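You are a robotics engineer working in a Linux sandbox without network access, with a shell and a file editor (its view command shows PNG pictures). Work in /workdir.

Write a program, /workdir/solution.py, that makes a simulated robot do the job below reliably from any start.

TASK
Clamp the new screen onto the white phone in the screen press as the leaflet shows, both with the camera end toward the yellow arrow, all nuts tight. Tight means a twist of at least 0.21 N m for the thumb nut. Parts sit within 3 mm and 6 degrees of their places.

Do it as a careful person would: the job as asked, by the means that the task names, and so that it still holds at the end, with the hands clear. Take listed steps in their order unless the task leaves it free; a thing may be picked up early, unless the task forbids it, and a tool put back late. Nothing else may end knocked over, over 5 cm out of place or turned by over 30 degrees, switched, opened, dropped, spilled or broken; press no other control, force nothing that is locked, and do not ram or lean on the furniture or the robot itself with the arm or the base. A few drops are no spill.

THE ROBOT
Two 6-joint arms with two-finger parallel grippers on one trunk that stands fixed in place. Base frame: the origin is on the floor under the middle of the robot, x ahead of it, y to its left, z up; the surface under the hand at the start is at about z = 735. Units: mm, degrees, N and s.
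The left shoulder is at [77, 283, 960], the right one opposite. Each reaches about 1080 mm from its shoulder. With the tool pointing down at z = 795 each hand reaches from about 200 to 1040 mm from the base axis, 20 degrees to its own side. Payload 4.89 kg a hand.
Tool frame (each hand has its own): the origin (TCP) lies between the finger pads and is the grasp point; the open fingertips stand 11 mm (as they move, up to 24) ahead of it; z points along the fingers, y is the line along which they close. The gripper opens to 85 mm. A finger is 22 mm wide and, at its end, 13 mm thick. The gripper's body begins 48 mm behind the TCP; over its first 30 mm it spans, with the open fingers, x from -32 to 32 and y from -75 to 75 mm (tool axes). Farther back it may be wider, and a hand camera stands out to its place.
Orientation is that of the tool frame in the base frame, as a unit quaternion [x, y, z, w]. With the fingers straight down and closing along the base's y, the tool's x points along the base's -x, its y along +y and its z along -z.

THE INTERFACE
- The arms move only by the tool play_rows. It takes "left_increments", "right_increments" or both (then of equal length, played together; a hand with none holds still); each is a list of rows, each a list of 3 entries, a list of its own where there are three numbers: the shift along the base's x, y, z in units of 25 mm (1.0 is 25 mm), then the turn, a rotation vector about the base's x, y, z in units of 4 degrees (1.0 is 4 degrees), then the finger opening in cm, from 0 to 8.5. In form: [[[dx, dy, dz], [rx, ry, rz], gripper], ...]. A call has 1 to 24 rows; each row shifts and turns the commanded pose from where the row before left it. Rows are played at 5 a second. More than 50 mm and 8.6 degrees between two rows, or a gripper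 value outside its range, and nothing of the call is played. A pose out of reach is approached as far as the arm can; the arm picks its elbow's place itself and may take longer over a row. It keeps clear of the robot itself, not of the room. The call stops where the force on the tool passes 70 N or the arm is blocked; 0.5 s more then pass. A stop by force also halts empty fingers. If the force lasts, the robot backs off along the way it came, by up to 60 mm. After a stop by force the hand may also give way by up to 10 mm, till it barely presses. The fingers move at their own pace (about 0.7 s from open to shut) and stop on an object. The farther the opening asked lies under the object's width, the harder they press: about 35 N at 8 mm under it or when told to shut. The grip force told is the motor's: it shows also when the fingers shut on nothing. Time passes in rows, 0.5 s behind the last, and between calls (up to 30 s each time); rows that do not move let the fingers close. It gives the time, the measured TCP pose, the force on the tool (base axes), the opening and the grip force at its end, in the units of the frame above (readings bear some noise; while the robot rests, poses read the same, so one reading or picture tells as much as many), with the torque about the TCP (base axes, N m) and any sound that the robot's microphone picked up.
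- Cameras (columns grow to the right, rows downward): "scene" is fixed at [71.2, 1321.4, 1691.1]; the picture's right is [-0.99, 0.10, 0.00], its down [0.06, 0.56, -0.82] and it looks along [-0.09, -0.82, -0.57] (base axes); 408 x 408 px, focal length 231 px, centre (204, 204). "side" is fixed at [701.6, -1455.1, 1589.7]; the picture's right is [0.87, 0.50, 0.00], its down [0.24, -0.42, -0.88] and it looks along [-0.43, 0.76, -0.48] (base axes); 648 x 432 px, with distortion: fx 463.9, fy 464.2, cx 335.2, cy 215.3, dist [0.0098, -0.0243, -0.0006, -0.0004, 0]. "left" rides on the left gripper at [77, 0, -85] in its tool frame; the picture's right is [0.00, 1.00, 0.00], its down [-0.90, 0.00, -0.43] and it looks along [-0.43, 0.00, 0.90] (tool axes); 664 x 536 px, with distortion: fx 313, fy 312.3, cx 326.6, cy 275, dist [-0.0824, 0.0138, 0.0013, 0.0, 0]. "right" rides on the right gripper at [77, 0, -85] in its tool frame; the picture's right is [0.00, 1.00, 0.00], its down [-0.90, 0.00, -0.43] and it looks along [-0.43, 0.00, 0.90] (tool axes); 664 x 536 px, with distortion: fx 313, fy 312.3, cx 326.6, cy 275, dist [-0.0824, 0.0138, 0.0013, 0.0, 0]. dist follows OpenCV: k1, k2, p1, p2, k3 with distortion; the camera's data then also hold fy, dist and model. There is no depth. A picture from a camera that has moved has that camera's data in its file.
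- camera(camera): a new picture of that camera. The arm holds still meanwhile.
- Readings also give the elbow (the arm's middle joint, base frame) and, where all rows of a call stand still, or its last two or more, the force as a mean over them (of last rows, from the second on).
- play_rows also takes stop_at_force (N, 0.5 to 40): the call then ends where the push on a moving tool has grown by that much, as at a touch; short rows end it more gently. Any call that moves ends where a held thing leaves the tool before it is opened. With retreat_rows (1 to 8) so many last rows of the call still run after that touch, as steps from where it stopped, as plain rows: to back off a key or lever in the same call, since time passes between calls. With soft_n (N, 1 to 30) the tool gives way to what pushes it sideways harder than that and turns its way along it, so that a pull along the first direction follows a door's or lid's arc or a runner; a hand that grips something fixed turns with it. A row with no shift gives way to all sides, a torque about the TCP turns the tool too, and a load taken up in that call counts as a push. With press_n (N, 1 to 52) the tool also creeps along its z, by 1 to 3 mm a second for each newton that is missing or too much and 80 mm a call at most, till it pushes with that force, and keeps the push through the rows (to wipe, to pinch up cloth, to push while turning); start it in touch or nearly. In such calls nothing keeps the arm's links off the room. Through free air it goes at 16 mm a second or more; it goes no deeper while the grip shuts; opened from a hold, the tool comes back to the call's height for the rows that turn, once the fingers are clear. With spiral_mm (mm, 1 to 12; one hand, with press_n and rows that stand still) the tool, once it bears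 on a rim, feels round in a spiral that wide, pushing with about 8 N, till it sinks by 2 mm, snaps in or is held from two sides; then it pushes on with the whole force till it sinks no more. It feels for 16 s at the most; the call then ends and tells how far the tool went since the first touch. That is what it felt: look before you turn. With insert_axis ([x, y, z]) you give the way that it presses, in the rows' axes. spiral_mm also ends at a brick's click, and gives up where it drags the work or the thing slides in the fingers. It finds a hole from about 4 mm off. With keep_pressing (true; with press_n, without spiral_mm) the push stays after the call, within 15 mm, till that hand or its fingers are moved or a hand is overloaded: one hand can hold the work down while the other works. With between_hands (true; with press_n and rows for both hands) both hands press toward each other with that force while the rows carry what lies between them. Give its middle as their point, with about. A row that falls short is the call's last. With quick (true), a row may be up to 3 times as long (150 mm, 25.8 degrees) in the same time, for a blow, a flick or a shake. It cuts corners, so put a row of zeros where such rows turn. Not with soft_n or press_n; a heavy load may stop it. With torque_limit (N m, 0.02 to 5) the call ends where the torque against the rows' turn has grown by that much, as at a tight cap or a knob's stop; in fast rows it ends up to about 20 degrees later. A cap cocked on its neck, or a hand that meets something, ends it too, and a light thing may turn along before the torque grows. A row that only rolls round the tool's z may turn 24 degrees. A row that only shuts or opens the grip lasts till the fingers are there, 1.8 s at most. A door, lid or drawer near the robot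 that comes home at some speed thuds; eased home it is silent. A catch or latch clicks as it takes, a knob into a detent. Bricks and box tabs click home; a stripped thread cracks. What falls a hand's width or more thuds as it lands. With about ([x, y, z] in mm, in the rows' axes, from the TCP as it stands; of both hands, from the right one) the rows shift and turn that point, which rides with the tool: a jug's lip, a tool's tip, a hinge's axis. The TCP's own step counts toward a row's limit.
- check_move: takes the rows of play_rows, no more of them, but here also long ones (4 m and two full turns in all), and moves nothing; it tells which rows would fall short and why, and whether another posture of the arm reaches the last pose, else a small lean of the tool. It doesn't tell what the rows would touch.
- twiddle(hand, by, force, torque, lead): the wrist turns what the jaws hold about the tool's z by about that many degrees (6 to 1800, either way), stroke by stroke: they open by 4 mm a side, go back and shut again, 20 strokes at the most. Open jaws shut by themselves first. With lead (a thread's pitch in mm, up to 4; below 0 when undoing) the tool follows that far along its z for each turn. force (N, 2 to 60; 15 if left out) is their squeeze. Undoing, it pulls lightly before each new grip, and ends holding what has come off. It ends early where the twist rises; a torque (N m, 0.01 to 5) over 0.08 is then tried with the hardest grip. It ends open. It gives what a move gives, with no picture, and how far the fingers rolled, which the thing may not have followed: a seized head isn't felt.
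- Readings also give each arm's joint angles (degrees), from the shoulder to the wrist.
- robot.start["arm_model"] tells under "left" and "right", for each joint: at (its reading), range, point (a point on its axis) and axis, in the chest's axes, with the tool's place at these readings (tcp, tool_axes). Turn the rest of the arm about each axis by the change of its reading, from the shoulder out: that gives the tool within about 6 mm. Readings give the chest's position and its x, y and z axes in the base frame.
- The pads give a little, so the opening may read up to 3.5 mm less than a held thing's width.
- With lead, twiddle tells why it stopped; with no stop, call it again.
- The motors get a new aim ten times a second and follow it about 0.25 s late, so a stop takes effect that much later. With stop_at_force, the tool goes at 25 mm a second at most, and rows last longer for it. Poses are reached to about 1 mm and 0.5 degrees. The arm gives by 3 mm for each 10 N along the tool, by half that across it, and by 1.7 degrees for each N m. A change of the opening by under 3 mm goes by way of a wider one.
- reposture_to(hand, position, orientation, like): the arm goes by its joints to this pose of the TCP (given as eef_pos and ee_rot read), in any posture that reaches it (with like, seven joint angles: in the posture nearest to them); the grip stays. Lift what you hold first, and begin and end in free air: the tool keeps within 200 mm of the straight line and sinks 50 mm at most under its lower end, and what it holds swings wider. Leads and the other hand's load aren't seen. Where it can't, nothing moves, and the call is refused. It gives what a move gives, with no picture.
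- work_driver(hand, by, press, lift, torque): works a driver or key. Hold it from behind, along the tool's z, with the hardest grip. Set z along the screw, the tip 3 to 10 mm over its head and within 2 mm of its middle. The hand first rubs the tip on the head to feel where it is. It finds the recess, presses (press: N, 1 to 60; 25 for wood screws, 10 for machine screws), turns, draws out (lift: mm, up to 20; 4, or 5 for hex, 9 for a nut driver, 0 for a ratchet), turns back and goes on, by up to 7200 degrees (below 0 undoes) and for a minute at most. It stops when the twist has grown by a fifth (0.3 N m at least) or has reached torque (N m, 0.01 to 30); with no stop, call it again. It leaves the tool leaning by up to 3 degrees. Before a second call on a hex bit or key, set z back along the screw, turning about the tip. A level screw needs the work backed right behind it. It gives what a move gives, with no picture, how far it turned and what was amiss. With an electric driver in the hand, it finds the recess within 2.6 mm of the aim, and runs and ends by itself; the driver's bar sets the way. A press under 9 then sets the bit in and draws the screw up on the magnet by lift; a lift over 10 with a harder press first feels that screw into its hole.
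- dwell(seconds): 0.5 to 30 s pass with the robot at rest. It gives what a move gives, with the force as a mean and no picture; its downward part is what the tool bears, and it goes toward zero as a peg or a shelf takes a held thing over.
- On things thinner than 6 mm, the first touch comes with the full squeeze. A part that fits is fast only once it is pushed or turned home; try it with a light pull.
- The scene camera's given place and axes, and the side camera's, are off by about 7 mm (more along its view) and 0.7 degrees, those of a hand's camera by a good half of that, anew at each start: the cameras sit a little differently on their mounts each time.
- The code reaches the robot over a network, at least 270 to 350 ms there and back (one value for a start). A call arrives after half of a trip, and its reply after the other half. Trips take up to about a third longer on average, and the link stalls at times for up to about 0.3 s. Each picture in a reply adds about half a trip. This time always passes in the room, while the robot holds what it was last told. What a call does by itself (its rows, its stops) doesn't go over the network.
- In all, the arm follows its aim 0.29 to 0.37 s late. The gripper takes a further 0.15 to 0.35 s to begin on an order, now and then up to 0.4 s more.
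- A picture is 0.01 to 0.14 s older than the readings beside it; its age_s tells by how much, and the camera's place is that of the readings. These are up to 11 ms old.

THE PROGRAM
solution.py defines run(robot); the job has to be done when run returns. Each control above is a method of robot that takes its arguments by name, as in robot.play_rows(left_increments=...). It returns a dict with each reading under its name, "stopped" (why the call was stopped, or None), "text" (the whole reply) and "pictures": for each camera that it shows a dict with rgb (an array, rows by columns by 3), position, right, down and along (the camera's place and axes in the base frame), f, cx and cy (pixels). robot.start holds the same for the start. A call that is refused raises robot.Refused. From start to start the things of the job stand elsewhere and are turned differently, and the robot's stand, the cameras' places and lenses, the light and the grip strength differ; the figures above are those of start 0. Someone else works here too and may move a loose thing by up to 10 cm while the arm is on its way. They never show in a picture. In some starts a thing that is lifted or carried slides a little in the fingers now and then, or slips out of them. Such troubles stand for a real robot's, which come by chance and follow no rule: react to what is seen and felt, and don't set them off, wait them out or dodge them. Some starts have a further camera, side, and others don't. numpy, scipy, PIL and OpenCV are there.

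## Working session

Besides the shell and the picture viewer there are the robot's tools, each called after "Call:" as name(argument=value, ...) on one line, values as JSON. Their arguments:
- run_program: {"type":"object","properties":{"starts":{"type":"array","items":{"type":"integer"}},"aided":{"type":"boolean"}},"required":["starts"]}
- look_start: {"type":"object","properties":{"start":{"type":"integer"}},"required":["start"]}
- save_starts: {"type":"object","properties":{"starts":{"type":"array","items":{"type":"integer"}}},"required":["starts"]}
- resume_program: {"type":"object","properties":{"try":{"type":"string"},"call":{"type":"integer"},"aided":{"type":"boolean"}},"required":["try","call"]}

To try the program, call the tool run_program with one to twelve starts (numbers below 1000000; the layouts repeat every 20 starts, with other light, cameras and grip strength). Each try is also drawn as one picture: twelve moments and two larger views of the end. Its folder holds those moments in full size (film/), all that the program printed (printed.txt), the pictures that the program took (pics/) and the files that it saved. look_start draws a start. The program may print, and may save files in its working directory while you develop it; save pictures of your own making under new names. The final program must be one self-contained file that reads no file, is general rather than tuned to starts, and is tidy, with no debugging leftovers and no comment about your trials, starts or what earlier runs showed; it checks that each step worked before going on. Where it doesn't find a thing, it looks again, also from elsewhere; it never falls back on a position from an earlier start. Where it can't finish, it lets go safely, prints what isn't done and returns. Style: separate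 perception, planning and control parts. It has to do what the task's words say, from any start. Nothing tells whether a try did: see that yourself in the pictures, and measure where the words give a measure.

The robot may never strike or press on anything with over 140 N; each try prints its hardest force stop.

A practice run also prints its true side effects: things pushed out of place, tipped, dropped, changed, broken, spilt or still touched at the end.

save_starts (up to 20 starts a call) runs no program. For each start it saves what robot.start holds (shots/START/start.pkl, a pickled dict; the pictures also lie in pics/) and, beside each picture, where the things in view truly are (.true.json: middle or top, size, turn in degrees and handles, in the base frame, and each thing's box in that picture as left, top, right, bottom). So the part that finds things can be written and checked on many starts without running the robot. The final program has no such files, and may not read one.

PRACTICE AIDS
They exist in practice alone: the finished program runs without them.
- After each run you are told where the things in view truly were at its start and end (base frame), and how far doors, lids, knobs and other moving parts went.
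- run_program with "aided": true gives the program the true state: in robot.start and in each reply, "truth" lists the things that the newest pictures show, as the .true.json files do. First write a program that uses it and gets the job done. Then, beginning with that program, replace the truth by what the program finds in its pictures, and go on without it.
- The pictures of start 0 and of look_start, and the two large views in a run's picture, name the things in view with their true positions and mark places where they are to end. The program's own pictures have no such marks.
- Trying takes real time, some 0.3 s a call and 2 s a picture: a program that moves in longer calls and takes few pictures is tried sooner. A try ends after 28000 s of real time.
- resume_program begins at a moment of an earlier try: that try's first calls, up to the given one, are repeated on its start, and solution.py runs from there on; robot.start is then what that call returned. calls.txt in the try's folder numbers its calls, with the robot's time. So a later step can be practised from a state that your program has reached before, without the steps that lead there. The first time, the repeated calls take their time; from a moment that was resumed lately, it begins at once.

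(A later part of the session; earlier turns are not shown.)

```bash
cd /workdir/dev; cat src/30_view.py src/40_find.py
```

```text
# =============================================================================
# Perception: cameras and model fitting
# =============================================================================

class Mount:
    """How a hand camera really sits: a lever from the TCP and a twist, in its reported axes."""

    SPREAD = np.array([4.0, 4.0, 7.0, 0.4, 0.4, 0.4])

    def __init__(self, picture, tool):
        axes = reported_axes(picture)
        self.nominal = np.r_[axes.T @ (np.array(picture["position"]) - tool.p), 0, 0, 0]
        self.values = self.nominal.copy()
        self.calibrated = False


def reported_axes(picture):
    u, _, vt = np.linalg.svd(np.array([picture["right"], picture["down"], picture["along"]]).T)
    return u @ vt


class View:
    """One picture with the geometry that belongs to it; a fixed camera has no tool."""

    def __init__(self, picture, tool=None, opening=None, mount=None):
        self.image = np.asarray(picture["rgb"])[..., :3].astype(np.float32)
        self.focal = np.array([picture["f"], picture.get("fy", picture["f"])])
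        self.centre = np.array([picture["cx"], picture["cy"]])
        self.distortion = np.array(picture.get("dist", np.zeros(5)), float)
        self.axes, self.tool = reported_axes(picture), tool or Pose()
        self.mount = mount or Mount(picture, self.tool)
        self.colours = {}
        self.free = np.zeros(self.image.shape[:2], np.uint8)
        self.free[3:-3, 3:-3] = 1
        if tool:
            self.free = self.without([tool.apply(block) for block in hand_blocks(opening)], 5)

    def camera(self, values=None):
        values = self.mount.values if values is None else values
        return Pose(self.axes @ turn(values[3:]), self.tool.p + self.axes @ values[:3])

    def project(self, points, camera=None):
        """Pixels of base-frame points; points out of sight land far outside the picture."""
        local = (camera or self.camera()).inverse().apply(points)
        depth = np.maximum(local[..., 2], 1.0)
        x, y = local[..., 0] / depth, local[..., 1] / depth
        k1, k2, p1, p2, k3 = self.distortion
        r2 = np.minimum(x * x + y * y, 3.0)
        gain = 1 + r2 * (k1 + r2 * (k2 + r2 * k3))
        u = x * gain + 2 * p1 * x * y + p2 * (r2 + 2 * x * x)
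        v = y * gain + 2 * p2 * x * y + p1 * (r2 + 2 * y * y)
        return np.clip(np.stack([u, v], -1) * self.focal + self.centre, -4000, 4000)

    def without(self, bodies, margin=2):
        """The mask of usable pixels, less those that the given convex bodies cover."""
        if not len(bodies):
            return self.free
        covered = np.zeros_like(self.free)
        for body in bodies:
            between = (body[:, None] + body[None]).reshape(-1, 3) / 2
            cv2.fillConvexPoly(covered, cv2.convexHull(self.project(between).round().astype(np.int32)), 1)
        return self.free & (1 - cv2.dilate(covered, np.ones((2 * margin + 1,) * 2, np.uint8)))

    def sample(self, pixels, method=cv2.INTER_LINEAR):
        pixels = pixels.astype(np.float32)
        return cv2.remap(self.image, pixels[..., 0], pixels[..., 1], method)

    def shows(self, pixels, mask=None):
        mask = self.free if mask is None else mask
        return lookup(pixels, mask) > 0

    def nearest_edges(self, pixels, normals, inside, reach):
        """Offset along each normal to the best colour edge, and that edge's strength."""
        steps = np.arange(-reach - 1, reach + 1.01, 0.5)
        line = pixels[:, None] + steps[None, :, None] * normals[:, None]
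        across = 0.7 * (normals[:, ::-1] * [1, -1])[:, None]
        profile = sum(self.sample(line + k * across, method=cv2.INTER_CUBIC) for k in (-1, 0, 1)) / 3
        change = profile[:, 2:] - profile[:, :-2]
        strength = np.linalg.norm(change, axis=2) * (change.sum(2) * inside[:, None] <= 0)
        before, here, after = strength[:, :-2], strength[:, 1:-1], strength[:, 2:]
        steps = steps[2:-2]
        merit = np.where((here >= before) & (here > after), here * np.exp(-(steps / reach) ** 2), 0)
        best = (np.arange(len(pixels)), merit.argmax(1))
        bend = np.minimum(before[best] - 2 * here[best] + after[best], -1e-6)
        offset = steps[best[1]] + np.clip(0.25 * (before[best] - after[best]) / bend, -0.25, 0.25)
        return offset, np.where(merit[best] > 0, here[best], 0)


class Match:
    """The edge points of a thing paired with the edges that one view shows."""

    MIN_STRENGTH = 9.0

    def __init__(self, kind, pose, view, mask, reach):
        camera = view.camera()
        points, outward = pose.apply(kind.edges[:, :3]), kind.edges[:, 3:6] @ pose.R.T
        pixels = view.project(points, camera)
        along = view.project(points + 0.1 * np.cross(pose.R[:, 2], outward), camera) - pixels
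        normals = along[:, ::-1] * [-1, 1] / (np.linalg.norm(along, axis=1, keepdims=True) + 1e-9)
        facing = ((camera.p - points) * outward).sum(1)
        expected = view.shows(pixels, mask) & (facing * kind.edges[:, 7] >= 0)
        offset, strength = view.nearest_edges(pixels, normals, kind.edges[:, 6], reach)
        found = expected & (strength > self.MIN_STRENGTH)
        self.view, self.expected, self.found = view, expected, found
        self.points, self.normals = kind.edges[found, :3], normals[found]
        self.targets = (pixels + offset[:, None] * normals)[found]

    def errors(self, pose, mount_values=None):
        pixels = self.view.project(pose.apply(self.points), self.view.camera(mount_values))
        return ((pixels - self.targets) * self.normals).sum(1)

    def agreeing(self, pose):
        """For each edge point, whether the view shows an edge just there."""
        close = self.found.copy()
        close[self.found] = np.abs(self.errors(pose)) < 0.9
        return close


WIDE, NARROW = (7, 5, 3, 2, 1.5, 1.5), (3, 2, 1.5, 1.5)
LOOSE = (20, 20, 8, 10, 10, 20)
LEVEL = (20, 20, 0.01, 0.01, 0.01, 20)
UPRIGHT = (20, 20, 10, 0.01, 0.01, 20)
NEARLY_LEVEL = (20, 20, 0.2, 1, 1, 20)
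STEADY = (1.5, 1.5, 0.1, 0.1, 0.1, 1.5)
SEATED = (1, 1, 0.5, 0.3, 0.3, 2)
ON_THREAD = (0.3, 0.3, 5, 1, 1, 20)


def fit_pose(kind, guess, views, spread=LOOSE, reaches=WIDE, hidden_by=(), mount=None):
    """Refine a pose on the edges in the views; `spread` is how far each of its six
    coordinates may be off. With `mount`, that camera is calibrated along with it.
    The quality of the resulting thing is the share of its edges that the views show."""
    masks = [view.without(hidden_by) for view in views]
    weight = 1 / np.r_[spread, Mount.SPREAD if mount else []]
    state = np.r_[np.zeros(6), mount.values - mount.nominal if mount else []]

    def errors(matches, x):
        pose = guess.nudged(x[:6])
        return np.concatenate([m.errors(pose, mount.nominal + x[6:] if mount else None) for m in matches])

    for reach in reaches:
        matches = [Match(kind, guess.nudged(state[:6]), view, mask, reach) for view, mask in zip(views, masks)]
        error = errors(matches, state)
        slope = np.array([errors(matches, state + 0.01 * unit) - error for unit in np.eye(len(state))]).T / 0.01
        step = np.zeros(len(state))
        for scale in (1.0, 0.6, 0.4, 0.3, 0.25):
            trust = 1 / (1 + ((error + slope @ step) / (scale * reach)) ** 2)
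            step = -np.linalg.solve((slope.T * trust) @ slope + np.diag(weight ** 2),
                                    (slope.T * trust) @ error + weight ** 2 * state)
        state = state + step
        if mount:
            mount.values = mount.nominal + state[6:]
    pose = guess.nudged(state[:6])
    agreeing, expected = np.sum([(m.agreeing(pose).sum(), m.expected.sum()) for m in matches], axis=0)
    return Thing(kind, pose, agreeing / max(expected, 12))


# =============================================================================
# Perception: finding the mat and the things on it
# =============================================================================

class Grid:
    """A level grid of points, to lay pictures out as seen from above."""

    def __init__(self, frame, size, step):
        self.frame, self.step = frame, step
        self.half = np.ceil(np.array(size) / 2 / step).astype(int)
        xs, ys = np.meshgrid(*[np.arange(-n, n + 1) * step for n in self.half])
        self.points = frame.apply(np.stack([xs, ys, np.zeros_like(xs)], -1))
        self.shape = xs.shape

    def cells(self, points):
        """Column and row of base-frame points."""
        return (points[..., :2] - self.frame.p[:2]) @ self.frame.R[:2, :2] / self.step + self.half

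    def cover(self, outline):
        mask = np.zeros(self.shape, np.uint8)
        cv2.fillConvexPoly(mask, cv2.convexHull((self.cells(outline) * 16).round().astype(np.int32)), 1, shift=4)
        return mask > 0

    def disc(self, radius):
        return cv2.getStructuringElement(cv2.MORPH_ELLIPSE, (2 * int(round(radius / self.step)) + 1,) * 2)

    def without_specks(self, mask, radius):
        return cv2.morphologyEx(mask.astype(np.uint8), cv2.MORPH_OPEN, self.disc(radius)) > 0


MIN_QUALITY = 0.6       # under this, a sighting is not believed
MAT_COLOUR = np.array([84.0, 140.0, 194.0])
ANY_HUE = (-60, 300)
COLOURS = {  # ranges of hue, saturation and value, once the light is evened out on the mat
    "blue": [(195, 232, 0.3, 1, 0.12, 9)],
    "wood": [(12, 45, 0.25, 0.8, 0.25, 9)],
    "red": [(-14, 12, 0.35, 1, 0.45, 9)],
    "orange": [(10, 34, 0.4, 1, 0.6, 9)],
    "yellow": [(37, 85, 0.2, 1, 0.5, 9)],
    "green": [(90, 170, 0.15, 1, 0.3, 9)],
    "brass": [(35, 100, 0.2, 1, 0.55, 9), (*ANY_HUE, 0, 0.25, 0.72, 9)],
    "pale": [(*ANY_HUE, 0, 0.27, 0.6, 9)],
    "grey": [(*ANY_HUE, 0, 0.3, 0.2, 0.62)],
    "rubber": [(*ANY_HUE, 0, 0.35, 0.2, 0.45)],
    "glass": [(*ANY_HUE, 0, 0.4, 0, 0.8)]}


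def hue_saturation_value(image):
    smooth = cv2.GaussianBlur(image.astype(np.float32), (0, 0), 0.6)
    hue, saturation, value = cv2.split(cv2.cvtColor(smooth / 255, cv2.COLOR_RGB2HSV))
    return np.dstack([(hue + 60) % 360 - 60, saturation, value])


def in_range(channels, limits):
    return cv2.inRange(channels, limits[::2], limits[1::2]) > 0


def mat_pixels(view):
    return in_range(hue_saturation_value(view.image), (198, 228, 0.47, 1, 0.15, 9)) & (view.free > 0)


def colour_mask(view, colour):
    """The pixels of a view that have the named colour."""
    if not view.colours:
        mat = mat_pixels(view)
        gain = MAT_COLOUR / np.median(view.image[mat], axis=0) if mat.sum() > 2000 else 1.0
        channels = hue_saturation_value(view.image * gain)
        for name, ranges in COLOURS.items():
            view.colours[name] = np.any([in_range(channels, limits) for limits in ranges], axis=0)
    return view.colours[colour]


def find_mat(views, level):
    """The rough pose of the blue mat, or None."""
    grid = Grid(Pose(p=(600, 0, level)), (1200, 2000), 4.0)
    blue = np.any([lookup(view.project(grid.points), mat_pixels(view)) for view in views], axis=0)
    blue = cv2.morphologyEx(grid.without_specks(blue, 4).astype(np.uint8), cv2.MORPH_CLOSE, grid.disc(30))
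    _, labels, stats, _ = cv2.connectedComponentsWithStats(blue)
    areas = stats[1:, cv2.CC_STAT_AREA] * grid.step ** 2
    if not len(areas) or areas.max() < 150 ** 2:
        return None
    centre, size, yaw = cv2.minAreaRect(grid.points[labels == areas.argmax() + 1][:, :2].astype(np.float32))
    return Pose.level(*centre, level, wrap(yaw + 90 * (size[0] > size[1]), 180))


def fit_mat(guess, views, hidden_by):
    """The mat's exact pose, turned so that the model's ribs lie on the real ones."""
    fits = [fit_pose(MAT, pose, views, LEVEL, (5, 4) + NARROW, hidden_by)
            for pose in (guess, guess.nudged(HALF_TURN))]
    return max(fits, key=lambda fit: fit.quality).pose


class TopView:
    """What several views show on one level plane, as the share of each colour in each cell."""

    def __init__(self, views, frame, size):
        self.views, self.grid, self.maps = views, Grid(frame, size, 2.0), {}
        self.pixels = [view.project(self.grid.points) for view in views]
        self.weights = []
        for view, pixels in zip(views, self.pixels):
            ray = view.camera().p - self.grid.points
            steep = ray[..., 2] / np.linalg.norm(ray, axis=-1)
            self.weights.append(view.shows(pixels) * steep ** 6)
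        self.total = np.sum(self.weights, axis=0)

    def share(self, colour):
        if colour not in self.maps:
            votes = sum(weight * lookup(pixels, colour_mask(view, colour))
                        for view, pixels, weight in zip(self.views, self.pixels, self.weights))
            share = np.where(self.total > 0, votes / (self.total + 1e-9), 0.3).astype(np.float32)
            self.maps[colour] = cv2.GaussianBlur(share, (0, 0), 0.7)
        return self.maps[colour]

    def proposals(self, kind):
        """Poses at which the colours look like this kind of thing, best first."""
        grid, stride, border = self.grid, 1 if kind.width < 40 else 2, int(kind.length / 2)
        painted = np.max([self.share(colour) for _, colour, weight in kind.patches if weight > 0], axis=0)
        reach = max(1, int(kind.width / grid.step / 1.5)) | 1
        seeds = np.argwhere(cv2.blur(painted, (reach, reach))[::stride, ::stride] > 0.45)[:, ::-1] * stride
        strides = np.array([1, grid.shape[1] + 2 * border])
        places = (seeds + border) @ strides
        yaws = [0] if kind.is_round else np.arange(0, kind.symmetry, 5)
        scores = np.ones((len(yaws), len(seeds)), np.float32)
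        for points, colour, weight in kind.patches[::-1]:
            layer = np.pad(self.share(colour), border, constant_values=0.3).ravel()
            for row, yaw in zip(scores, yaws):
                alive = row > 0.45
                offsets = np.rint(points[:32] @ turn([0, 0, yaw])[:2, :2].T / grid.step).astype(int) @ strides
                share = layer[offsets[:, None] + places[alive]].mean(0).clip(0, 1)
                row[alive] *= (share if weight > 0 else 1 + weight * share) ** (1.5 / len(kind.patches))
        off_mat = -within(MAT.outline, (seeds - grid.half) * grid.step)
        scores = (scores > 0.45) * (scores + 0.1 * (off_mat < 25))
        while scores.any():
            best, seed = np.unravel_index(scores.argmax(), scores.shape)
            place = grid.points[seeds[seed, 1], seeds[seed, 0]]
            yield Pose.level(*place, grid.frame.yaw + yaws[best])
            apart = (seeds - seeds[seed]) * grid.step @ turn([0, 0, yaws[best]])[:2, :2]
            scores[:, (abs(apart) < (0.7 * kind.length, 0.7 * kind.width)).all(1)] = 0


def colour_score(kind, pose, views, hidden_by=()):
    """The share of sample points with the right colour, in the patch where it is lowest."""
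    masks, shares = [view.without(hidden_by) for view in views], []
    for points, colour, weight in kind.patches:
        hits = []
        for view, mask in zip(views, masks):
            pixels = view.project(pose.apply(lifted(points, 0)))
            hits.extend(lookup(pixels[view.shows(pixels, mask)], colour_mask(view, colour)))
        if len(hits) > 0.2 * len(points):
            shares.append(np.mean(hits) if weight > 0 else 1 + 0.7 * weight * np.mean(hits))
    return min(shares, default=0.0)


def share_in_sight(thing, view, mask=None):
    return view.shows(view.project(thing.pose.apply(thing.kind.edges[:, :3])), mask).mean()


def screen_faces_forward(pose, views):
    """Whether the screen's lens and slot are at the pose's +x end rather than at the other."""
    def darkness(end):
        contrast = []
        for view in views:
            marks, frame = (view.project(end.apply(lifted(SCREEN_MARKS + (dx, 0), 0))) for dx in (0, 5.5))
            if view.shows(marks).all() and view.shows(frame).all():
                dark, light = (view.sample(pixels[None])[0].mean() for pixels in (marks, frame))
                contrast.append(1 - dark / max(light, 1))
        return np.mean(contrast) if contrast else 0.15

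    return darkness(pose) >= darkness(pose.nudged(HALF_TURN))


def confirm(kind, guess, views, spread, reaches=WIDE, hidden_by=()):
    """The thing fitted from a guess, with a quality from its edges and its colours."""
    views = [view for view in views if share_in_sight(Thing(kind, guess), view) > 0.25]
    if not views:
        return Thing(kind, guess, 0.0)
    fit = fit_pose(kind, guess, views, spread, reaches, hidden_by)
    pose = fit.pose
    if kind is SCREEN and not screen_faces_forward(pose, views):
        pose = pose.nudged(HALF_TURN)
    return Thing(kind, pose, fit.quality * min(1.0, colour_score(kind, pose, views, hidden_by) / 0.7))


def confirm_loose(kind, guess, views, hidden_by):
    """As `confirm`, for a part that may lie aslant on something."""
    stereo = sum(share_in_sight(Thing(kind, guess), view) > 0.5 for view in views) > 1
    spread = LOOSE if stereo or kind in LAYERS else NEARLY_LEVEL
    best = confirm(kind, guess, views, spread, WIDE, hidden_by)
    if kind in LAYERS and 0.15 < best.quality < 0.88:
        level = best.pose.levelled()
        for roll, pitch in (12, 0), (-12, 0), (0, 9), (0, -9):
            other = confirm(kind, level.nudged([0, 0, 2, roll, pitch, 0]), views, spread, WIDE, hidden_by)
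            if other.quality > best.quality + 0.03:
                best = other
    return best


def follow(thing, views, hidden_by):
    """A known thing as new views show it; it keeps its height and slant unless it has moved."""
    steady = confirm(thing.kind, thing.pose, views, STEADY, NARROW, hidden_by)
    if steady.quality > 0.85:
        return steady
    moved = confirm_loose(thing.kind, thing.pose, views, hidden_by)
    if moved.quality > max(steady.quality + 0.05, MIN_QUALITY):
        return moved
    if steady.quality < MIN_QUALITY and colour_score(thing.kind, thing.pose, views, hidden_by) > 0.45:
        return Thing(thing.kind, thing.pose, MIN_QUALITY)
    return steady


def share_shown_over(thing, other, views):
    """How much of a thing's outline shows where it crosses another thing; None if out of sight."""
    crossing = within(other.footprint(), thing.pose.apply(thing.kind.edges[:, :3])) > 1.5
    matches = [Match(thing.kind, thing.pose, view, view.free, 1.5) for view in views]
    expected = sum(match.expected[crossing].sum() for match in matches)
    return sum(match.agreeing(thing.pose)[crossing].sum() for match in matches) / expected if expected > 3 else None


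def coincide(one, other):
    """Whether two sightings can only be one and the same thing."""
    if one.kind is not other.kind and not (one.kind in LAYERS and other.kind in LAYERS):
        return False
    shared = one.overlap(other)[0] / (one.kind.length * one.kind.width)
    return shared > (0.4 if one.kind is other.kind else 0.8)
```

```bash
cd /workdir/dev; cat src/45_bench.py src/50_plan.py
```

```text
class Bench:
    """What is known of the mat, the press, the parts in the press and the loose parts."""

    SEARCH_MARGIN = 80.0

    def __init__(self, mat):
        self.lay_mat(mat)
        self.press = None
        self.loose = []
        self.mounted = []       # posed in the press's frame
        self.views = []         # those of the last update
        self.failed_grasps = []         # pairs of a thing and a tool pose

    def lay_mat(self, mat):
        self.mat, self.level = mat, mat.p[2]
        self.grid = Grid(mat.raised(5), (MAT.length + 300, MAT.width + 300), 1.5)
        self.unexplained = np.zeros(self.grid.shape, bool)          # on the mat
        self.clutter = ~self.grid.cover(MAT.body(mat, 15))          # around it, where no bare table was seen

    def ribs(self):
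        return [Thing(RIB, self.mat.nudged([x, y, RIB.height, 0, 0, 0])) for x, y in RIBS]

    def on_press(self, shape, places):
        return [Thing(shape, self.press.nudged([x, y, shape.height, 0, 0, 0])) for x, y in places]

    def press_parts(self):
        return [Thing(PRESS, self.press)] + self.on_press(STUD, STUDS) + self.on_press(GUIDE, GUIDES)

    def stud_bodies(self):
        return [stud.body() for stud in self.on_press(STUD, STUDS)]

    def placed(self, seat):
        """A thing given in the press's frame, in the base frame."""
        return Thing(seat.kind, self.press @ seat.pose)

    def stack(self):
        return [self.placed(seat) for seat in self.mounted]

    def stack_bodies(self):
        return [thing.body(0.5) for thing in self.stack()]

    def of_kind(self, kind):
        return [thing for thing in self.loose if thing.kind is kind]

    def failures_at(self, thing):
        """The tool poses at which taking this thing went wrong."""
        return [tool for missed, tool in self.failed_grasps if missed.kind is thing.kind and coincide(missed, thing)]

    def top_view(self, views, height):
        size = np.array([MAT.length, MAT.width]) + 2 * self.SEARCH_MARGIN
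        return TopView(views, self.mat.raised(height), size)

    def measure_press(self, views, hidden_by=()):
        """Follow the press in new views; tells whether it stands where it was."""
        hidden_by = list(hidden_by) + self.stack_bodies()
        seen = confirm(PRESS, self.press, views, LEVEL, NARROW, hidden_by)
        if seen.quality < 0.7:
            seen = confirm(PRESS, self.press, views, LEVEL, (10,) + WIDE, hidden_by)
        if seen.quality > 0.5:
            self.press = seen.pose
        return seen.quality > 0.5

    def find_press(self, views):
        """Search the views for the press; tells whether it is there."""
        if self.press and self.measure_press(views):
            return True
        found = [confirm(PRESS, guess, views, LEVEL if self.mounted else UPRIGHT, (12, 9) + WIDE)
                 for guess in itertools.islice(self.top_view(views, PRESS.height).proposals(PRESS), 4)]
        best = max(found, key=lambda thing: thing.quality, default=None)
        if best is None or best.quality < 0.3:
            return False
        self.press = best.pose
        return True

    def calibrate(self, mount, views):
        """Fit a hand camera's mount and the press to each other; tells whether they agree."""
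        tries, hidden_by = [], self.stack_bodies()
        for depth in 0, 7, -7, 14, -14:
            mount.values = mount.nominal + [0, 0, depth, 0, 0, 0]
            guess = fit_pose(PRESS, self.press, views, UPRIGHT, (12, 9) + WIDE, hidden_by).pose
            tries.append((fit_pose(PRESS, guess, views, UPRIGHT, (14, 10) + WIDE, hidden_by, mount), mount.values))
            if tries[-1][0].quality > 0.92:
                break
        seen, mount.values = max(tries, key=lambda pair: pair[0].quality)
        self.press, mount.calibrated = seen.pose.levelled(), seen.quality > 0.8
        return mount.calibrated

    def measure_mat(self, views):
        """Place the mat exactly, level with the foot of the press."""
        guess = find_mat(views, self.press.p[2] - PRESS.height) or self.mat
        self.lay_mat(fit_mat(guess, views, [thing.body(1) for thing in self.press_parts() + self.loose]))

    def update(self, views, heights=()):
        """Find the loose parts in the views; those out of sight stay as they are known.
        `heights` above the mat are searched as well, for a part that fell on the press."""
        in_sight = [thing for thing in self.loose if any(self.in_sight(thing, view) for view in views)]
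        unseen = [thing for thing in self.loose if thing not in in_sight]
        found = [follow(thing, views, self.stud_bodies()) for thing in in_sight]
        for height in (None, *heights):
            top_view = self.top_view(views, height or 10.0)
            for kind in PARTS:
                found += self.search(kind, top_view, self.distinct(found, unseen) + self.stack(), not height)
        self.loose = [self.grounded(thing) for thing in self.distinct(found, unseen)]
        self.views = views
        self.mark_unexplained(views)

    def in_sight(self, thing, view):
        beside_press = thing.overlap(Thing(PRESS, self.press))[0] == 0
        blockers = [part.body() for part in self.press_parts() + self.stack()] if beside_press else []
        return share_in_sight(thing, view, view.without(blockers, 0)) > 0.7

    def search(self, kind, top_view, known, on_mat):
        """Sightings of a kind, beyond those that are clearly known, until there are enough."""
        def is_new(guess):
            on_press = within(Thing(PRESS, self.press).footprint(), guess.p) > 0
            return not (on_mat and on_press) and not any(coincide(Thing(kind, guess), thing) for thing in clear)

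        clear, found = [thing for thing in known if thing.quality > 0.8], []
        guesses = filter(is_new, top_view.proposals(kind))
        while sum(thing.kind is kind for thing in clear) < kind.count and len(found) < 3 * kind.count + 1:
            guess = next(guesses, None)
            if guess is None:
                break
            if on_mat and kind not in LAYERS:
                guess = guess.at_height(self.level + kind.height)
            found.append(confirm_loose(kind, guess, top_view.views, self.stud_bodies()))
            if found[-1].quality > 0.8 and not any(coincide(found[-1], thing) for thing in clear):
                clear.append(found[-1])
        return found

    def distinct(self, found, unseen):
        """The best sightings, with no thing twice and no more of a kind than there are."""
        kept, stack = [], self.stack()
        found = sorted((thing for thing in found if thing.quality >= MIN_QUALITY), key=lambda t: -t.quality)
        for thing in sorted(found + unseen, key=lambda t: t.quality < 0.75):
            rivals = kept + [part for part in stack if part.kind is thing.kind or thing.quality < 0.75]
            if sum(other.kind is thing.kind for other in rivals) < thing.kind.count and thing.pose.tilt < 50:
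                if not any(coincide(thing, other) for other in rivals):
                    kept.append(thing)
        return kept

    def grounded(self, thing):
        """The thing, raised if it was measured as sunk into the mat or the table."""
        floor = self.level - MAT.height * (within(MAT.body(self.mat)[:4, :2], thing.pose.p) < 0)
        return Thing(thing.kind, thing.pose.at_height(max(thing.pose.p[2], floor + thing.kind.height)), thing.quality)

    def mark_unexplained(self, views):
        """Note where the mat and the table are covered by something that is none of the known things."""
        grid, known = self.grid, [thing.body(1.5) for thing in self.loose + self.stack() + self.press_parts()]
        seen, blue, wood = np.zeros((3, *grid.shape), bool)
        for view in views:
            pixels = view.project(grid.points)
            shown = view.shows(pixels, view.without(known))
            seen |= shown
            blue |= shown & lookup(pixels, colour_mask(view, "blue"))
            wood |= shown & lookup(pixels, colour_mask(view, "wood"))
        vacant = ~np.any([grid.cover(body) for body in known], axis=0)
        strange = np.where(seen, ~blue, self.unexplained) & grid.cover(MAT.body(self.mat, -6))
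        self.unexplained = grid.without_specks(strange & vacant, 1.5)
        self.clutter = grid.without_specks(self.clutter & ~wood & vacant, 8)

    def lies_on(self, upper, lower):
        """Whether one thing rests on another: by whose outline shows there, else by their heights."""
        area, middle = lower.overlap(upper)
        if upper is lower or area < 2:
            return False
        shown = share_shown_over(upper, lower, self.views), share_shown_over(lower, upper, self.views)
        if None not in shown and abs(shown[0] - shown[1]) > 0.3:
            return shown[0] > shown[1]
        return upper.top_at(middle) > lower.top_at(middle)

    def covers(self, thing):
        return [other for other in self.loose if self.lies_on(other, thing)]

    def seen_in(self, seat, views):
        """The part that the views show in a seat, or None; a nut may stand anywhere on its stud."""
        kind, place = seat.kind, self.placed(seat).pose
        hidden_by = self.stud_bodies() + [guide.body() for guide in self.on_press(GUIDE, GUIDES) if kind in LAYERS]
        if kind is NUT:
            guesses = [place.nudged([0, 0, z, 0, 0, yaw]) for z in (0, 6, 12) for yaw in (0, 18)]
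            spread, highest = ON_THREAD, 16.0
        else:
            guesses, spread, highest = [place], SEATED, 3.0
        seen = max((confirm(kind, guess, views, spread, WIDE[1:], hidden_by) for guess in guesses),
                   key=lambda thing: thing.quality)
        offset = place.inverse() @ seen.pose
        in_line = kind.is_round or (abs(wrap(offset.yaw, kind.symmetry)) < 4 and offset.tilt < 4)
        in_place = np.linalg.norm(offset.p[:2]) < 2.5 and -4 < offset.p[2] < highest
        return seen if seen.quality > 0.5 and in_line and in_place else None

    def mount(self, seat):
        if seat not in self.mounted:
            self.mounted.append(seat)
        self.loose = [thing for thing in self.loose if not coincide(thing, self.placed(seat))]


# =============================================================================
# Planning: seats, viewpoints, grasps, free spots and paths
# =============================================================================

HOVER_HEIGHT = 122.0        # of the TCP over the mat; the empty hand clears the press there
CLUTTER_HEIGHT = 85.0       # allowed for whatever stands around the mat


def seats():
    """The places of all parts in the press's frame, in the leaflet's order."""
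    places = {BAR: [(36, 0, 90), (-36, 0, 90)], BUFFER: [(*stud, 0) for stud in STUDS]}
    places[NUT] = places[BUFFER]
    heights = np.cumsum([kind.height for kind in PARTS])
    return [Thing(kind, Pose.level(x, y, height, yaw))
            for kind, height in zip(PARTS, heights) for x, y, yaw in places.get(kind, [(0, 0, 0)])]


def alike_poses(thing):
    """All poses in which the thing would look and fit the same."""
    return [thing.pose.nudged([0, 0, 0, 0, 0, angle]) for angle in range(0, 360, thing.kind.symmetry)]


def viewpoint(target, heading, pitch, distance):
    """The tool pose at which the clear part of the hand camera's picture is centred on a target."""
    axes = downward(heading, pitch)
    return Pose(axes, target - axes @ (distance * CLEAR_SIGHT + CAMERA_PLACE))


def survey_viewpoints(mat, round_number):
    """For each quarter of the mat a list of tool poses, the best first; later rounds look from elsewhere."""
    frame = Pose.level(*mat.p, wrap(mat.yaw, 180))
    shift = 25 * ((round_number + 1) % 3 - 1)
    return [[viewpoint(frame.apply([x + shift, y, 0]), heading + shift, pitch, 310)
             for pitch in (10, 0, -12, -24, 22) for heading in (0, 40, -40)]
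            for x, y in [(-75, -125), (-75, 125), (110, 125), (110, -125)]]


def press_viewpoints(press):
    """Three lists of tool poses that look at the press from different sides."""
    return [[viewpoint(press.p + 10 * UP, heading + swing, pitch + lean, distance)
             for lean in (0, -12, 12) for swing in (0, 30, -30)]
            for heading, pitch, distance in [(-80, -20, 240), (0, 12, 220), (80, -20, 240)]]


class Terrain:
    """How high everything on the bench stands, less the thing that is to be lifted."""

    def __init__(self, bench, without=None):
        self.bench, self.grid = bench, bench.grid
        self.on_mat = self.grid.cover(MAT.body(bench.mat))
        self.heights = bench.level - MAT.height * ~self.on_mat
        for thing in bench.ribs() + bench.press_parts() + bench.stack() + bench.loose:
            if not (without and thing.kind is without.kind and coincide(thing, without)):
                cells = self.grid.cover(thing.body(0.8))
                tops = np.minimum(thing.top_at(self.grid.points[cells]), thing.body()[:, 2].max())
                if without and thing in bench.loose and bench.lies_on(without, thing):
                    tops = np.clip(without.top_at(self.grid.points[cells]) - without.kind.height, tops - 2, tops)
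                self.heights[cells] = np.maximum(self.heights[cells], tops)
        clutter = cv2.dilate(bench.clutter.astype(np.uint8), self.grid.disc(6))
        self.depth_in_clutter = self.grid.step * cv2.distanceTransform(clutter, cv2.DIST_L2, 3)

    def room_under(self, points):
        return (points[:, 2] - lookup(self.grid.cells(points), self.heights)).min()

    def intrusion(self, points):
        """How far points reach in among the things around the mat, whose heights are not known."""
        low = points[points[:, 2] < self.bench.level + CLUTTER_HEIGHT]
        return min(lookup(self.grid.cells(low), self.depth_in_clutter).max(initial=0), 25.0)

    def share_on_unexplained(self, points):
        strange = lookup(self.grid.cells(points[points[:, 2] < self.bench.level + 15]), self.bench.unexplained)
        return strange.sum() / max(len(strange), 1)

    def highest_near(self, point, radius):
        near = np.linalg.norm(self.grid.points[..., :2] - point[:2], axis=-1) < radius
        return self.heights[near].max(initial=self.bench.level + CLUTTER_HEIGHT * self.bench.clutter[near].any())


class Grasp:
    """One way to take a thing from above; `pose` is the tool's once the fingers have closed."""

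    GAP_COSTS = {6.0: 0.0, 4.0: 1.5, 2.5: 4.0}

    def __init__(self, thing, terrain, angle, offset, roll, gap):
        """The tool is turned by `angle`, shifted along the thing by `offset` and rolled against it by `roll`."""
        kind = thing.kind
        self.thing, self.opening = thing, kind.width + 2 * gap
        self.suits_press = kind not in LAYERS or abs(offset) <= 12       # the fingers go between the studs
        self.swing = tip_reach(kind.width) - tip_reach(self.opening)
        self.face = thing.pose if thing.pose.tilt > 2.5 else thing.pose.levelled()
        middle = self.face.nudged([offset, 0, -kind.height / 2, roll, 0, 0])
        lower_edge = kind.height / 2 - kind.width / 2 * np.sin(np.radians(abs(roll)))
        self.level_with_top = middle.nudged([0, 0, lower_edge, 0, 0, angle]) @ Pose(POINTING_DOWN)
        wanted = max(kind.height - 0.5, 3.5)
        hand = self.level_with_top.advanced(wanted).apply(swept_by_hand(kind.width, self.opening))
        self.depth = wanted + min(0.0, terrain.room_under(hand) - 0.3)
        self.holds = self.depth > min(0.5 * kind.height, 4.5)
        self.pose = self.level_with_top.advanced(self.depth - tip_reach(kind.width))
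        failures = terrain.bench.failures_at(thing)
        repeats = sum(np.linalg.norm(self.pose.p - tried.p) < 7 and abs(wrap(self.pose.yaw - tried.yaw, 180)) < 20
                      for tried in failures)
        self.cost = (10 * (1 - min(self.depth, kind.height) / kind.height) + self.GAP_COSTS[gap]
                     + 0.1 * abs(offset) + 0.3 * abs(roll) + 15 * max(0.0, 0.85 - thing.quality)
                     + (0.25 + 0.75 * len(failures)) * terrain.intrusion(hand)
                     + 12 * terrain.share_on_unexplained(hand) + 4 * repeats)

    def held(self):
        """The thing as it will sit in the tool's frame."""
        return Thing(self.thing.kind, self.pose.inverse() @ self.face)

    def hover(self, level):
        height = max(level + HOVER_HEIGHT, self.thing.pose.p[2] + 60)
        return Pose(downward(self.pose.heading), (*self.pose.p[:2], height))

    def standoff(self):
        """The pose with the fingertips a little above the thing."""
        return self.pose.advanced(-self.depth - 6)


def grasps_of(thing, bench):
    """All grasps of a thing that leave its neighbours alone; after a failure, leaning ones too."""
    terrain, kind = Terrain(bench, thing), thing.kind
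    angles = range(0, 360, min(kind.symmetry, 180))
    offsets = [0] if kind.is_round else range(-36, 37, 4)
    slant = np.degrees(np.arcsin(thing.pose.R[2, 1]))
    rolls = [0.0]
    if kind in LAYERS and abs(slant) > 2.5:
        rolls += np.clip([-slant / 2, -slant], -15, 15).tolist()
    if not kind.is_round and bench.failures_at(thing):
        rolls += [-12.0, -8.0, -4.0, 4.0, 8.0, 12.0]
    grasps = []
    for angle, offset in itertools.product(angles, offsets):
        options = [Grasp(thing, terrain, angle, offset, roll, gap) for roll in rolls for gap in Grasp.GAP_COSTS]
        grasps += sorted((grasp for grasp in options if grasp.holds), key=lambda grasp: grasp.cost)[:1]
    return grasps


def laid_flat(held):
    """A held thing's pose in the tool frame once it is let go and its sideways slant has fallen flat."""
    normal = held.pose.R[:, 2]
    roll = np.arctan2(normal[1], -normal[2])
    middle = held.pose.advanced(-held.kind.height / 2).p + held.kind.width / 2 * abs(np.sin(roll)) * UP
    return Pose(turn([-np.degrees(roll), 0, 0]) @ held.pose.R, middle).advanced(held.kind.height / 2)


def tool_poses_for(held, place):
    """The tool poses that put a held thing in a place."""
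    return [pose @ laid_flat(held).inverse() for pose in alike_poses(place)]


def hand_clears(pose, kind, bench):
    """Whether the hand, holding a part and then letting go, stays clear of the studs and guides."""
    hand = swept_by_hand(kind.width, kind.width + 9)
    return Terrain(bench).room_under(pose.advanced(tip_reach(kind.width)).apply(hand[hand[:, 2] < -12])) > 0


def best_grasp(arm, things, bench, seat=None):
    """The best grasp that the arm can make of any of the things, with a seat in mind if one is given."""
    def cost(grasp):
        return grasp.cost + arm.effort(grasp.pose) + 8 * (seat is not None and not grasp.suits_press)

    def gets_to_seat(grasp):
        return any(arm.reaches(goal) and arm.reaches(goal.raised(70)) for goal in tool_poses_for(grasp.held(), seat))

    for grasp in sorted((grasp for thing in things for grasp in grasps_of(thing, bench)), key=cost):
        if arm.reaches(grasp.pose) and (seat is None or gets_to_seat(grasp)):
            if arm.can_follow(*arm.way_to(grasp.hover(bench.level)), grasp.pose):
                return grasp
    return None


def uppermost(things, bench):
    """The things themselves, or what lies on top of them."""
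    for _ in range(3):
        things = [upper for thing in things for upper in bench.covers(thing) or [thing]]
    return things


def obstacles_to(kind, bench):
    """What to move so that a part of the kind can be taken, in order of promise."""
    def strange_area_around(thing):
        return bench.unexplained[bench.grid.cover(thing.body(20))].sum()

    parts = bench.of_kind(kind)
    if not parts:
        return uppermost(sorted((thing for thing in bench.loose if thing.kind in LAYERS),
                                key=strange_area_around, reverse=True), bench)
    crowding = [(max(part.overlap(other, 25)[0] for part in parts), other) for other in bench.loose]
    neighbours = [other for area, other in sorted(crowding, key=lambda pair: -pair[0]) if area > 0]
    return uppermost(parts + neighbours, bench)


def next_pick(seat, arms, bench, moved):
    """Arm and grasp for the seat's part, else for something in its way; `moved` lists the kinds that
    were laid aside already. The last value tells whether the grasp leads straight into the seat."""
    parts = bench.of_kind(seat.kind)
    choices = [([part for part in parts if not bench.covers(part)], seat)]
    choices += [([thing], None) for thing in obstacles_to(seat.kind, bench)
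                if moved.count(thing.kind) < thing.kind.count + bool(parts)]
    for (things, goal), arm in itertools.product(choices, arms):
        grasp = best_grasp(arm, things, bench, goal)
        if grasp:
            return arm, grasp, goal is not None and grasp.suits_press
    return None, None, False


def free_spots(kind, origin, bench):
    """Places on the mat with room for a thing and the fingers, away from where it lay; best first."""
    terrain, grid = Terrain(bench), bench.grid
    crowded = (terrain.heights > bench.level + 1) | bench.unexplained | ~terrain.on_mat
    crowded = (crowded | grid.cover(kind.body(origin, 5))).astype(np.float32)
    for rib in bench.ribs():
        crowded[grid.cover(rib.body(1))] *= 0.5
    way = np.linalg.norm(grid.points[..., :2] - (origin.p[:2] + bench.mat.p[:2]) / 2, axis=-1)
    spots = []
    for yaw in [0] if kind.is_round else range(0, 180, 15):
        window = Grid(grid.frame, (180, 180), grid.step)
        frame = grid.frame.nudged([0, 0, 0, 0, 0, yaw])
        kernel = window.cover(kind.body(frame, 6)) + 0.3 * window.cover(
            frame.apply(lifted(rounded_box(40, kind.width + 50, 0), 0)))
        cost = cv2.filter2D(crowded, -1, kernel.astype(np.float32)) + 0.1 * way
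        best = np.unravel_index(cost.argmin(), cost.shape)
        spots.append((cost[best], Pose(frame.R, (*grid.points[best][:2], bench.level + kind.height))))
    return [pose for _, pose in sorted(spots, key=lambda pair: pair[0])]


def carrying_path(straight, hang, terrain):
    """A straight path raised in one arch over all that stands near it; `hang` is the load's reach below the TCP."""
    heights = np.array([terrain.highest_near(pose.p, 95) + hang + 10 for pose in straight])
    heights[[0, -1]] = np.maximum(heights[[0, -1]], [straight[0].p[2], straight[-1].p[2]])
    heights = np.minimum(np.maximum.accumulate(heights), np.maximum.accumulate(heights[::-1])[::-1])
    for k in range(len(heights) - 2, 0, -1):
        heights[k] = max(heights[k], heights[k + 1] - 15)
    return [pose.at_height(height) for pose, height in zip(straight, heights)]
```

```bash
cd /workdir/dev; cat src/60_control.py
```

```text
# =============================================================================
# Control: one arm
# =============================================================================

class Setback(Exception):
    """A step did not work as planned."""


class Chain:
    """Kinematics of one arm, to judge reach and to unwind the wrist the right way round."""

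    def __init__(self, model, chest):
        self.rest = np.array(model["at"], float)
        self.limits = np.array(model["range"], float)
        self.axes = np.array(model["axis"], float) @ chest.R.T
        self.points = chest.apply(model["point"])
        self.tool = chest @ Pose(np.array(model["tool_axes"]).T, model["tcp"])
        self.moving = self.limits[:, 1] > self.limits[:, 0]

    def forward(self, joints):
        """The tool's pose and its Jacobian (mm and degrees for each degree)."""
        link, axes, points = Pose(), [], []
        for axis, point, angle in zip(self.axes, self.points, joints - self.rest):
            axes.append(link.R @ axis)
            points.append(link.apply(point))
            rotation = turn(axis * angle)
            link = link @ Pose(rotation, point - rotation @ point)
        tool = link @ self.tool
        return tool, np.c_[np.radians(np.cross(axes, tool.p - np.array(points))), axes].T

    def solve(self, goal, margin=4.0):
        """Joint angles for the goal in the starting posture, or None if it is out of reach."""
        joints = self.rest.copy()
        joints[-1] += self.axes[-1, 2] * wrap(goal.yaw - self.tool.yaw)
        for _ in range(40):
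            tool, jacobian = self.forward(joints)
            miss = np.r_[goal.p - tool.p, turn_vector(goal.R @ tool.R.T)]
            if np.abs(miss).max() < 0.5:
                joints[-1] = wrap(joints[-1])
                room = np.minimum(joints - self.limits[:, 0], self.limits[:, 1] - joints)
                return joints if room[self.moving].min() > margin else None
            step = np.linalg.solve(jacobian.T @ jacobian + 0.01 * np.eye(len(joints)), jacobian.T @ miss)
            joints = joints + step / max(1.0, np.abs(step).max() / 15)
        return None

    def spin(self, joints_from, joints_to):
        """The turn about the vertical that the first and the last joint make together."""
        change = joints_to - joints_from
        return change[0] * self.axes[0, 2] + change[-1] * self.axes[-1, 2]


class Arm:
    """Moves one hand and keeps track of its commanded pose and of what it holds."""

    ROWS_PER_CALL = 24

    def __init__(self, robot, side):
        self.robot, self.side = robot, side
        start = robot.start
        self.read(start)
        self.aim = self.pose
        self.asked_opening = min(self.opening, FULL_OPENING)
        self.held = None        # posed in the tool frame
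        self.parked = False
        chest = Pose(np.array(start["chest axes"]).T, start["chest position"])
        self.chain = Chain(start["arm_model"][side], chest)
        self.mount = Mount(start["pictures"][side], self.pose)

    def read(self, reply):
        side = self.side
        self.reply = reply
        self.pose = Pose(Rotation.from_quat(reply[side + "_ee_rot"]).as_matrix(), reply[side + "_eef_pos"])
        self.force = np.array(reply[side + "_contact_force"], float)
        self.opening = float(reply[side + "_grip_width"])
        self.squeeze = float(reply[side + "_gripper_force"])
        self.joints = np.array(reply[side + "_joint angles"], float)

    def view_of(self, picture):
        return View(picture, self.pose, self.opening, self.mount)

    def look(self):
        reply = self.robot.camera(camera=self.side)
        return self.view_of(reply["pictures"][self.side])

    def load(self):
        """The held thing in the base frame."""
        return Thing(self.held.kind, self.pose @ self.held.pose)

    def grips(self, kind):
        return self.opening > self.asked_opening + 3 and -4 < self.opening - kind.width < 3

    def reaches(self, pose):
        return self.chain.solve(pose) is not None

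    def is_near(self, pose):
        return np.linalg.norm((pose.p - self.aim.p)[:2]) < 25 and abs(wrap(pose.yaw - self.aim.yaw)) < 25

    def effort(self, pose):
        """A cost for a pose that is far away or winds the wrist up."""
        outward = pose.p - self.chain.points[0]
        wrist = wrap(pose.heading - np.degrees(np.arctan2(outward[1], outward[0])))
        return (wrist / 120) ** 2 + np.linalg.norm(pose.p - self.aim.p) / 500 - 1.5 * self.is_near(pose)

    def waypoints(self, goals, step=40.0, angle=8.0):
        """Poses along straight lines through the goals, with the wrist turning the way it can."""
        poses, joints = [self.aim], self.joints
        for goal in goals:
            start = poses[-1]
            spin = wrap(goal.yaw - start.yaw)
            solved = self.chain.solve(goal, margin=-10)
            if solved is not None:
                spin += 360 * round((self.chain.spin(joints, solved) - spin) / 360)
                joints = solved
            lean = turn_vector(turn(-spin * UP) @ goal.R @ start.R.T)
            count = np.ceil(max(np.linalg.norm(goal.p - start.p) / step, (abs(spin) + np.linalg.norm(lean)) / angle, 1))
            poses += [Pose(turn(share * spin * UP) @ turn(share * lean) @ start.R, start.p + share * (goal.p - start.p))
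                      for share in np.arange(1, count + 1) / count]
        return poses

    def rows(self, poses):
        return [[((b.p - a.p) / 25).tolist(), (turn_vector(b.R @ a.R.T) / 4).tolist(), self.asked_opening / 10]
                for a, b in zip(poses, poses[1:])]

    def can_follow(self, *goals):
        """Whether the robot itself finds the way through the goals in reach and clear of its body."""
        if self.parked:
            return True
        rows = self.rows(self.waypoints(goals, 150, 45))[:self.ROWS_PER_CALL]
        return not any("fall short" in key for key in self.robot.check_move(**{self.side + "_increments": rows}))

    def play(self, poses, **options):
        """Pass through the poses, one a row; tells whether all rows ran."""
        rows = self.rows(poses)
        for first in range(0, len(rows), self.ROWS_PER_CALL):
            chunk = {self.side + "_increments": rows[first:first + self.ROWS_PER_CALL]}
            self.read(self.robot.play_rows(**chunk, **options))
            self.aim = self.pose if self.reply["stopped"] else poses[-1]
            if self.held and not self.grips(self.held.kind):
                kind, self.held, self.aim = self.held.kind, None, self.pose
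                raise Setback(f"the {kind.name} slipped out of the fingers")
            if self.reply["stopped"]:
                return False
        return True

    def move(self, *goals, step=40.0):
        """Go through the goals in free air, `step` mm a row."""
        poses = self.waypoints(goals, step)
        for _ in range(3):
            if not self.play(poses + poses[-1:]):
                raise Setback(f"the {self.side} arm was stopped: {self.reply['stopped']}")
            distance, angle = self.aim.gap_to(self.pose)
            if distance < 10 and angle < 4:
                return self.trim()
            poses = [self.aim] * 3
        self.aim = self.pose
        raise Setback(f"the {self.side} arm fell short of its goal")

    def trim(self):
        """Take half of the motors' standing error into the aim, so that the next move makes it good."""
        if np.linalg.norm(self.force) < 2.5:
            half_turn = turn(turn_vector(self.aim.R.T @ self.pose.R) / 2)
            self.aim = Pose(self.aim.R @ half_turn, (self.aim.p + self.pose.p) / 2)

    def way_to(self, goal):
        """The corners of a way that keeps to the higher of its two ends."""
        height = max(self.aim.p[2], goal.p[2])
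        return self.aim.at_height(height), goal.at_height(height), goal

    def settle(self, goal, tolerance=0.45):
        """Come to rest at the goal as exactly as the motors allow; the height may be off twice as far."""
        for _ in range(6):
            if np.linalg.norm((self.pose.p - goal.p) * [1, 1, 0.5]) < tolerance and goal.gap_to(self.pose)[1] < 0.8:
                break
            self.move(goal, step=10)

    def feel(self, goal, force, step=2.0):
        """Go slowly toward the goal until something is touched; tells whether it was."""
        touched = not self.play(self.waypoints([goal], step), stop_at_force=force)
        self.trim()
        return touched

    def feel_for_hole(self):
        self.play([self.aim] * 5, press_n=10, spiral_mm=3)
        self.aim = self.pose

    def grip(self, opening):
        self.asked_opening = opening
        self.play([self.aim] * 4)

    def twiddle(self, angle, torque):
        """Turn a nut down its thread; gives how far the fingers rolled and why they stopped, if they did."""
        reply = self.robot.twiddle(hand=self.side, by=angle, lead=THREAD_PITCH, torque=torque)
        self.read(reply)
        self.aim, self.held = self.pose, None
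        self.asked_opening = min(self.opening, FULL_OPENING)
        return abs(float(reply["fingers rolled"])), reply["stopped"]
```

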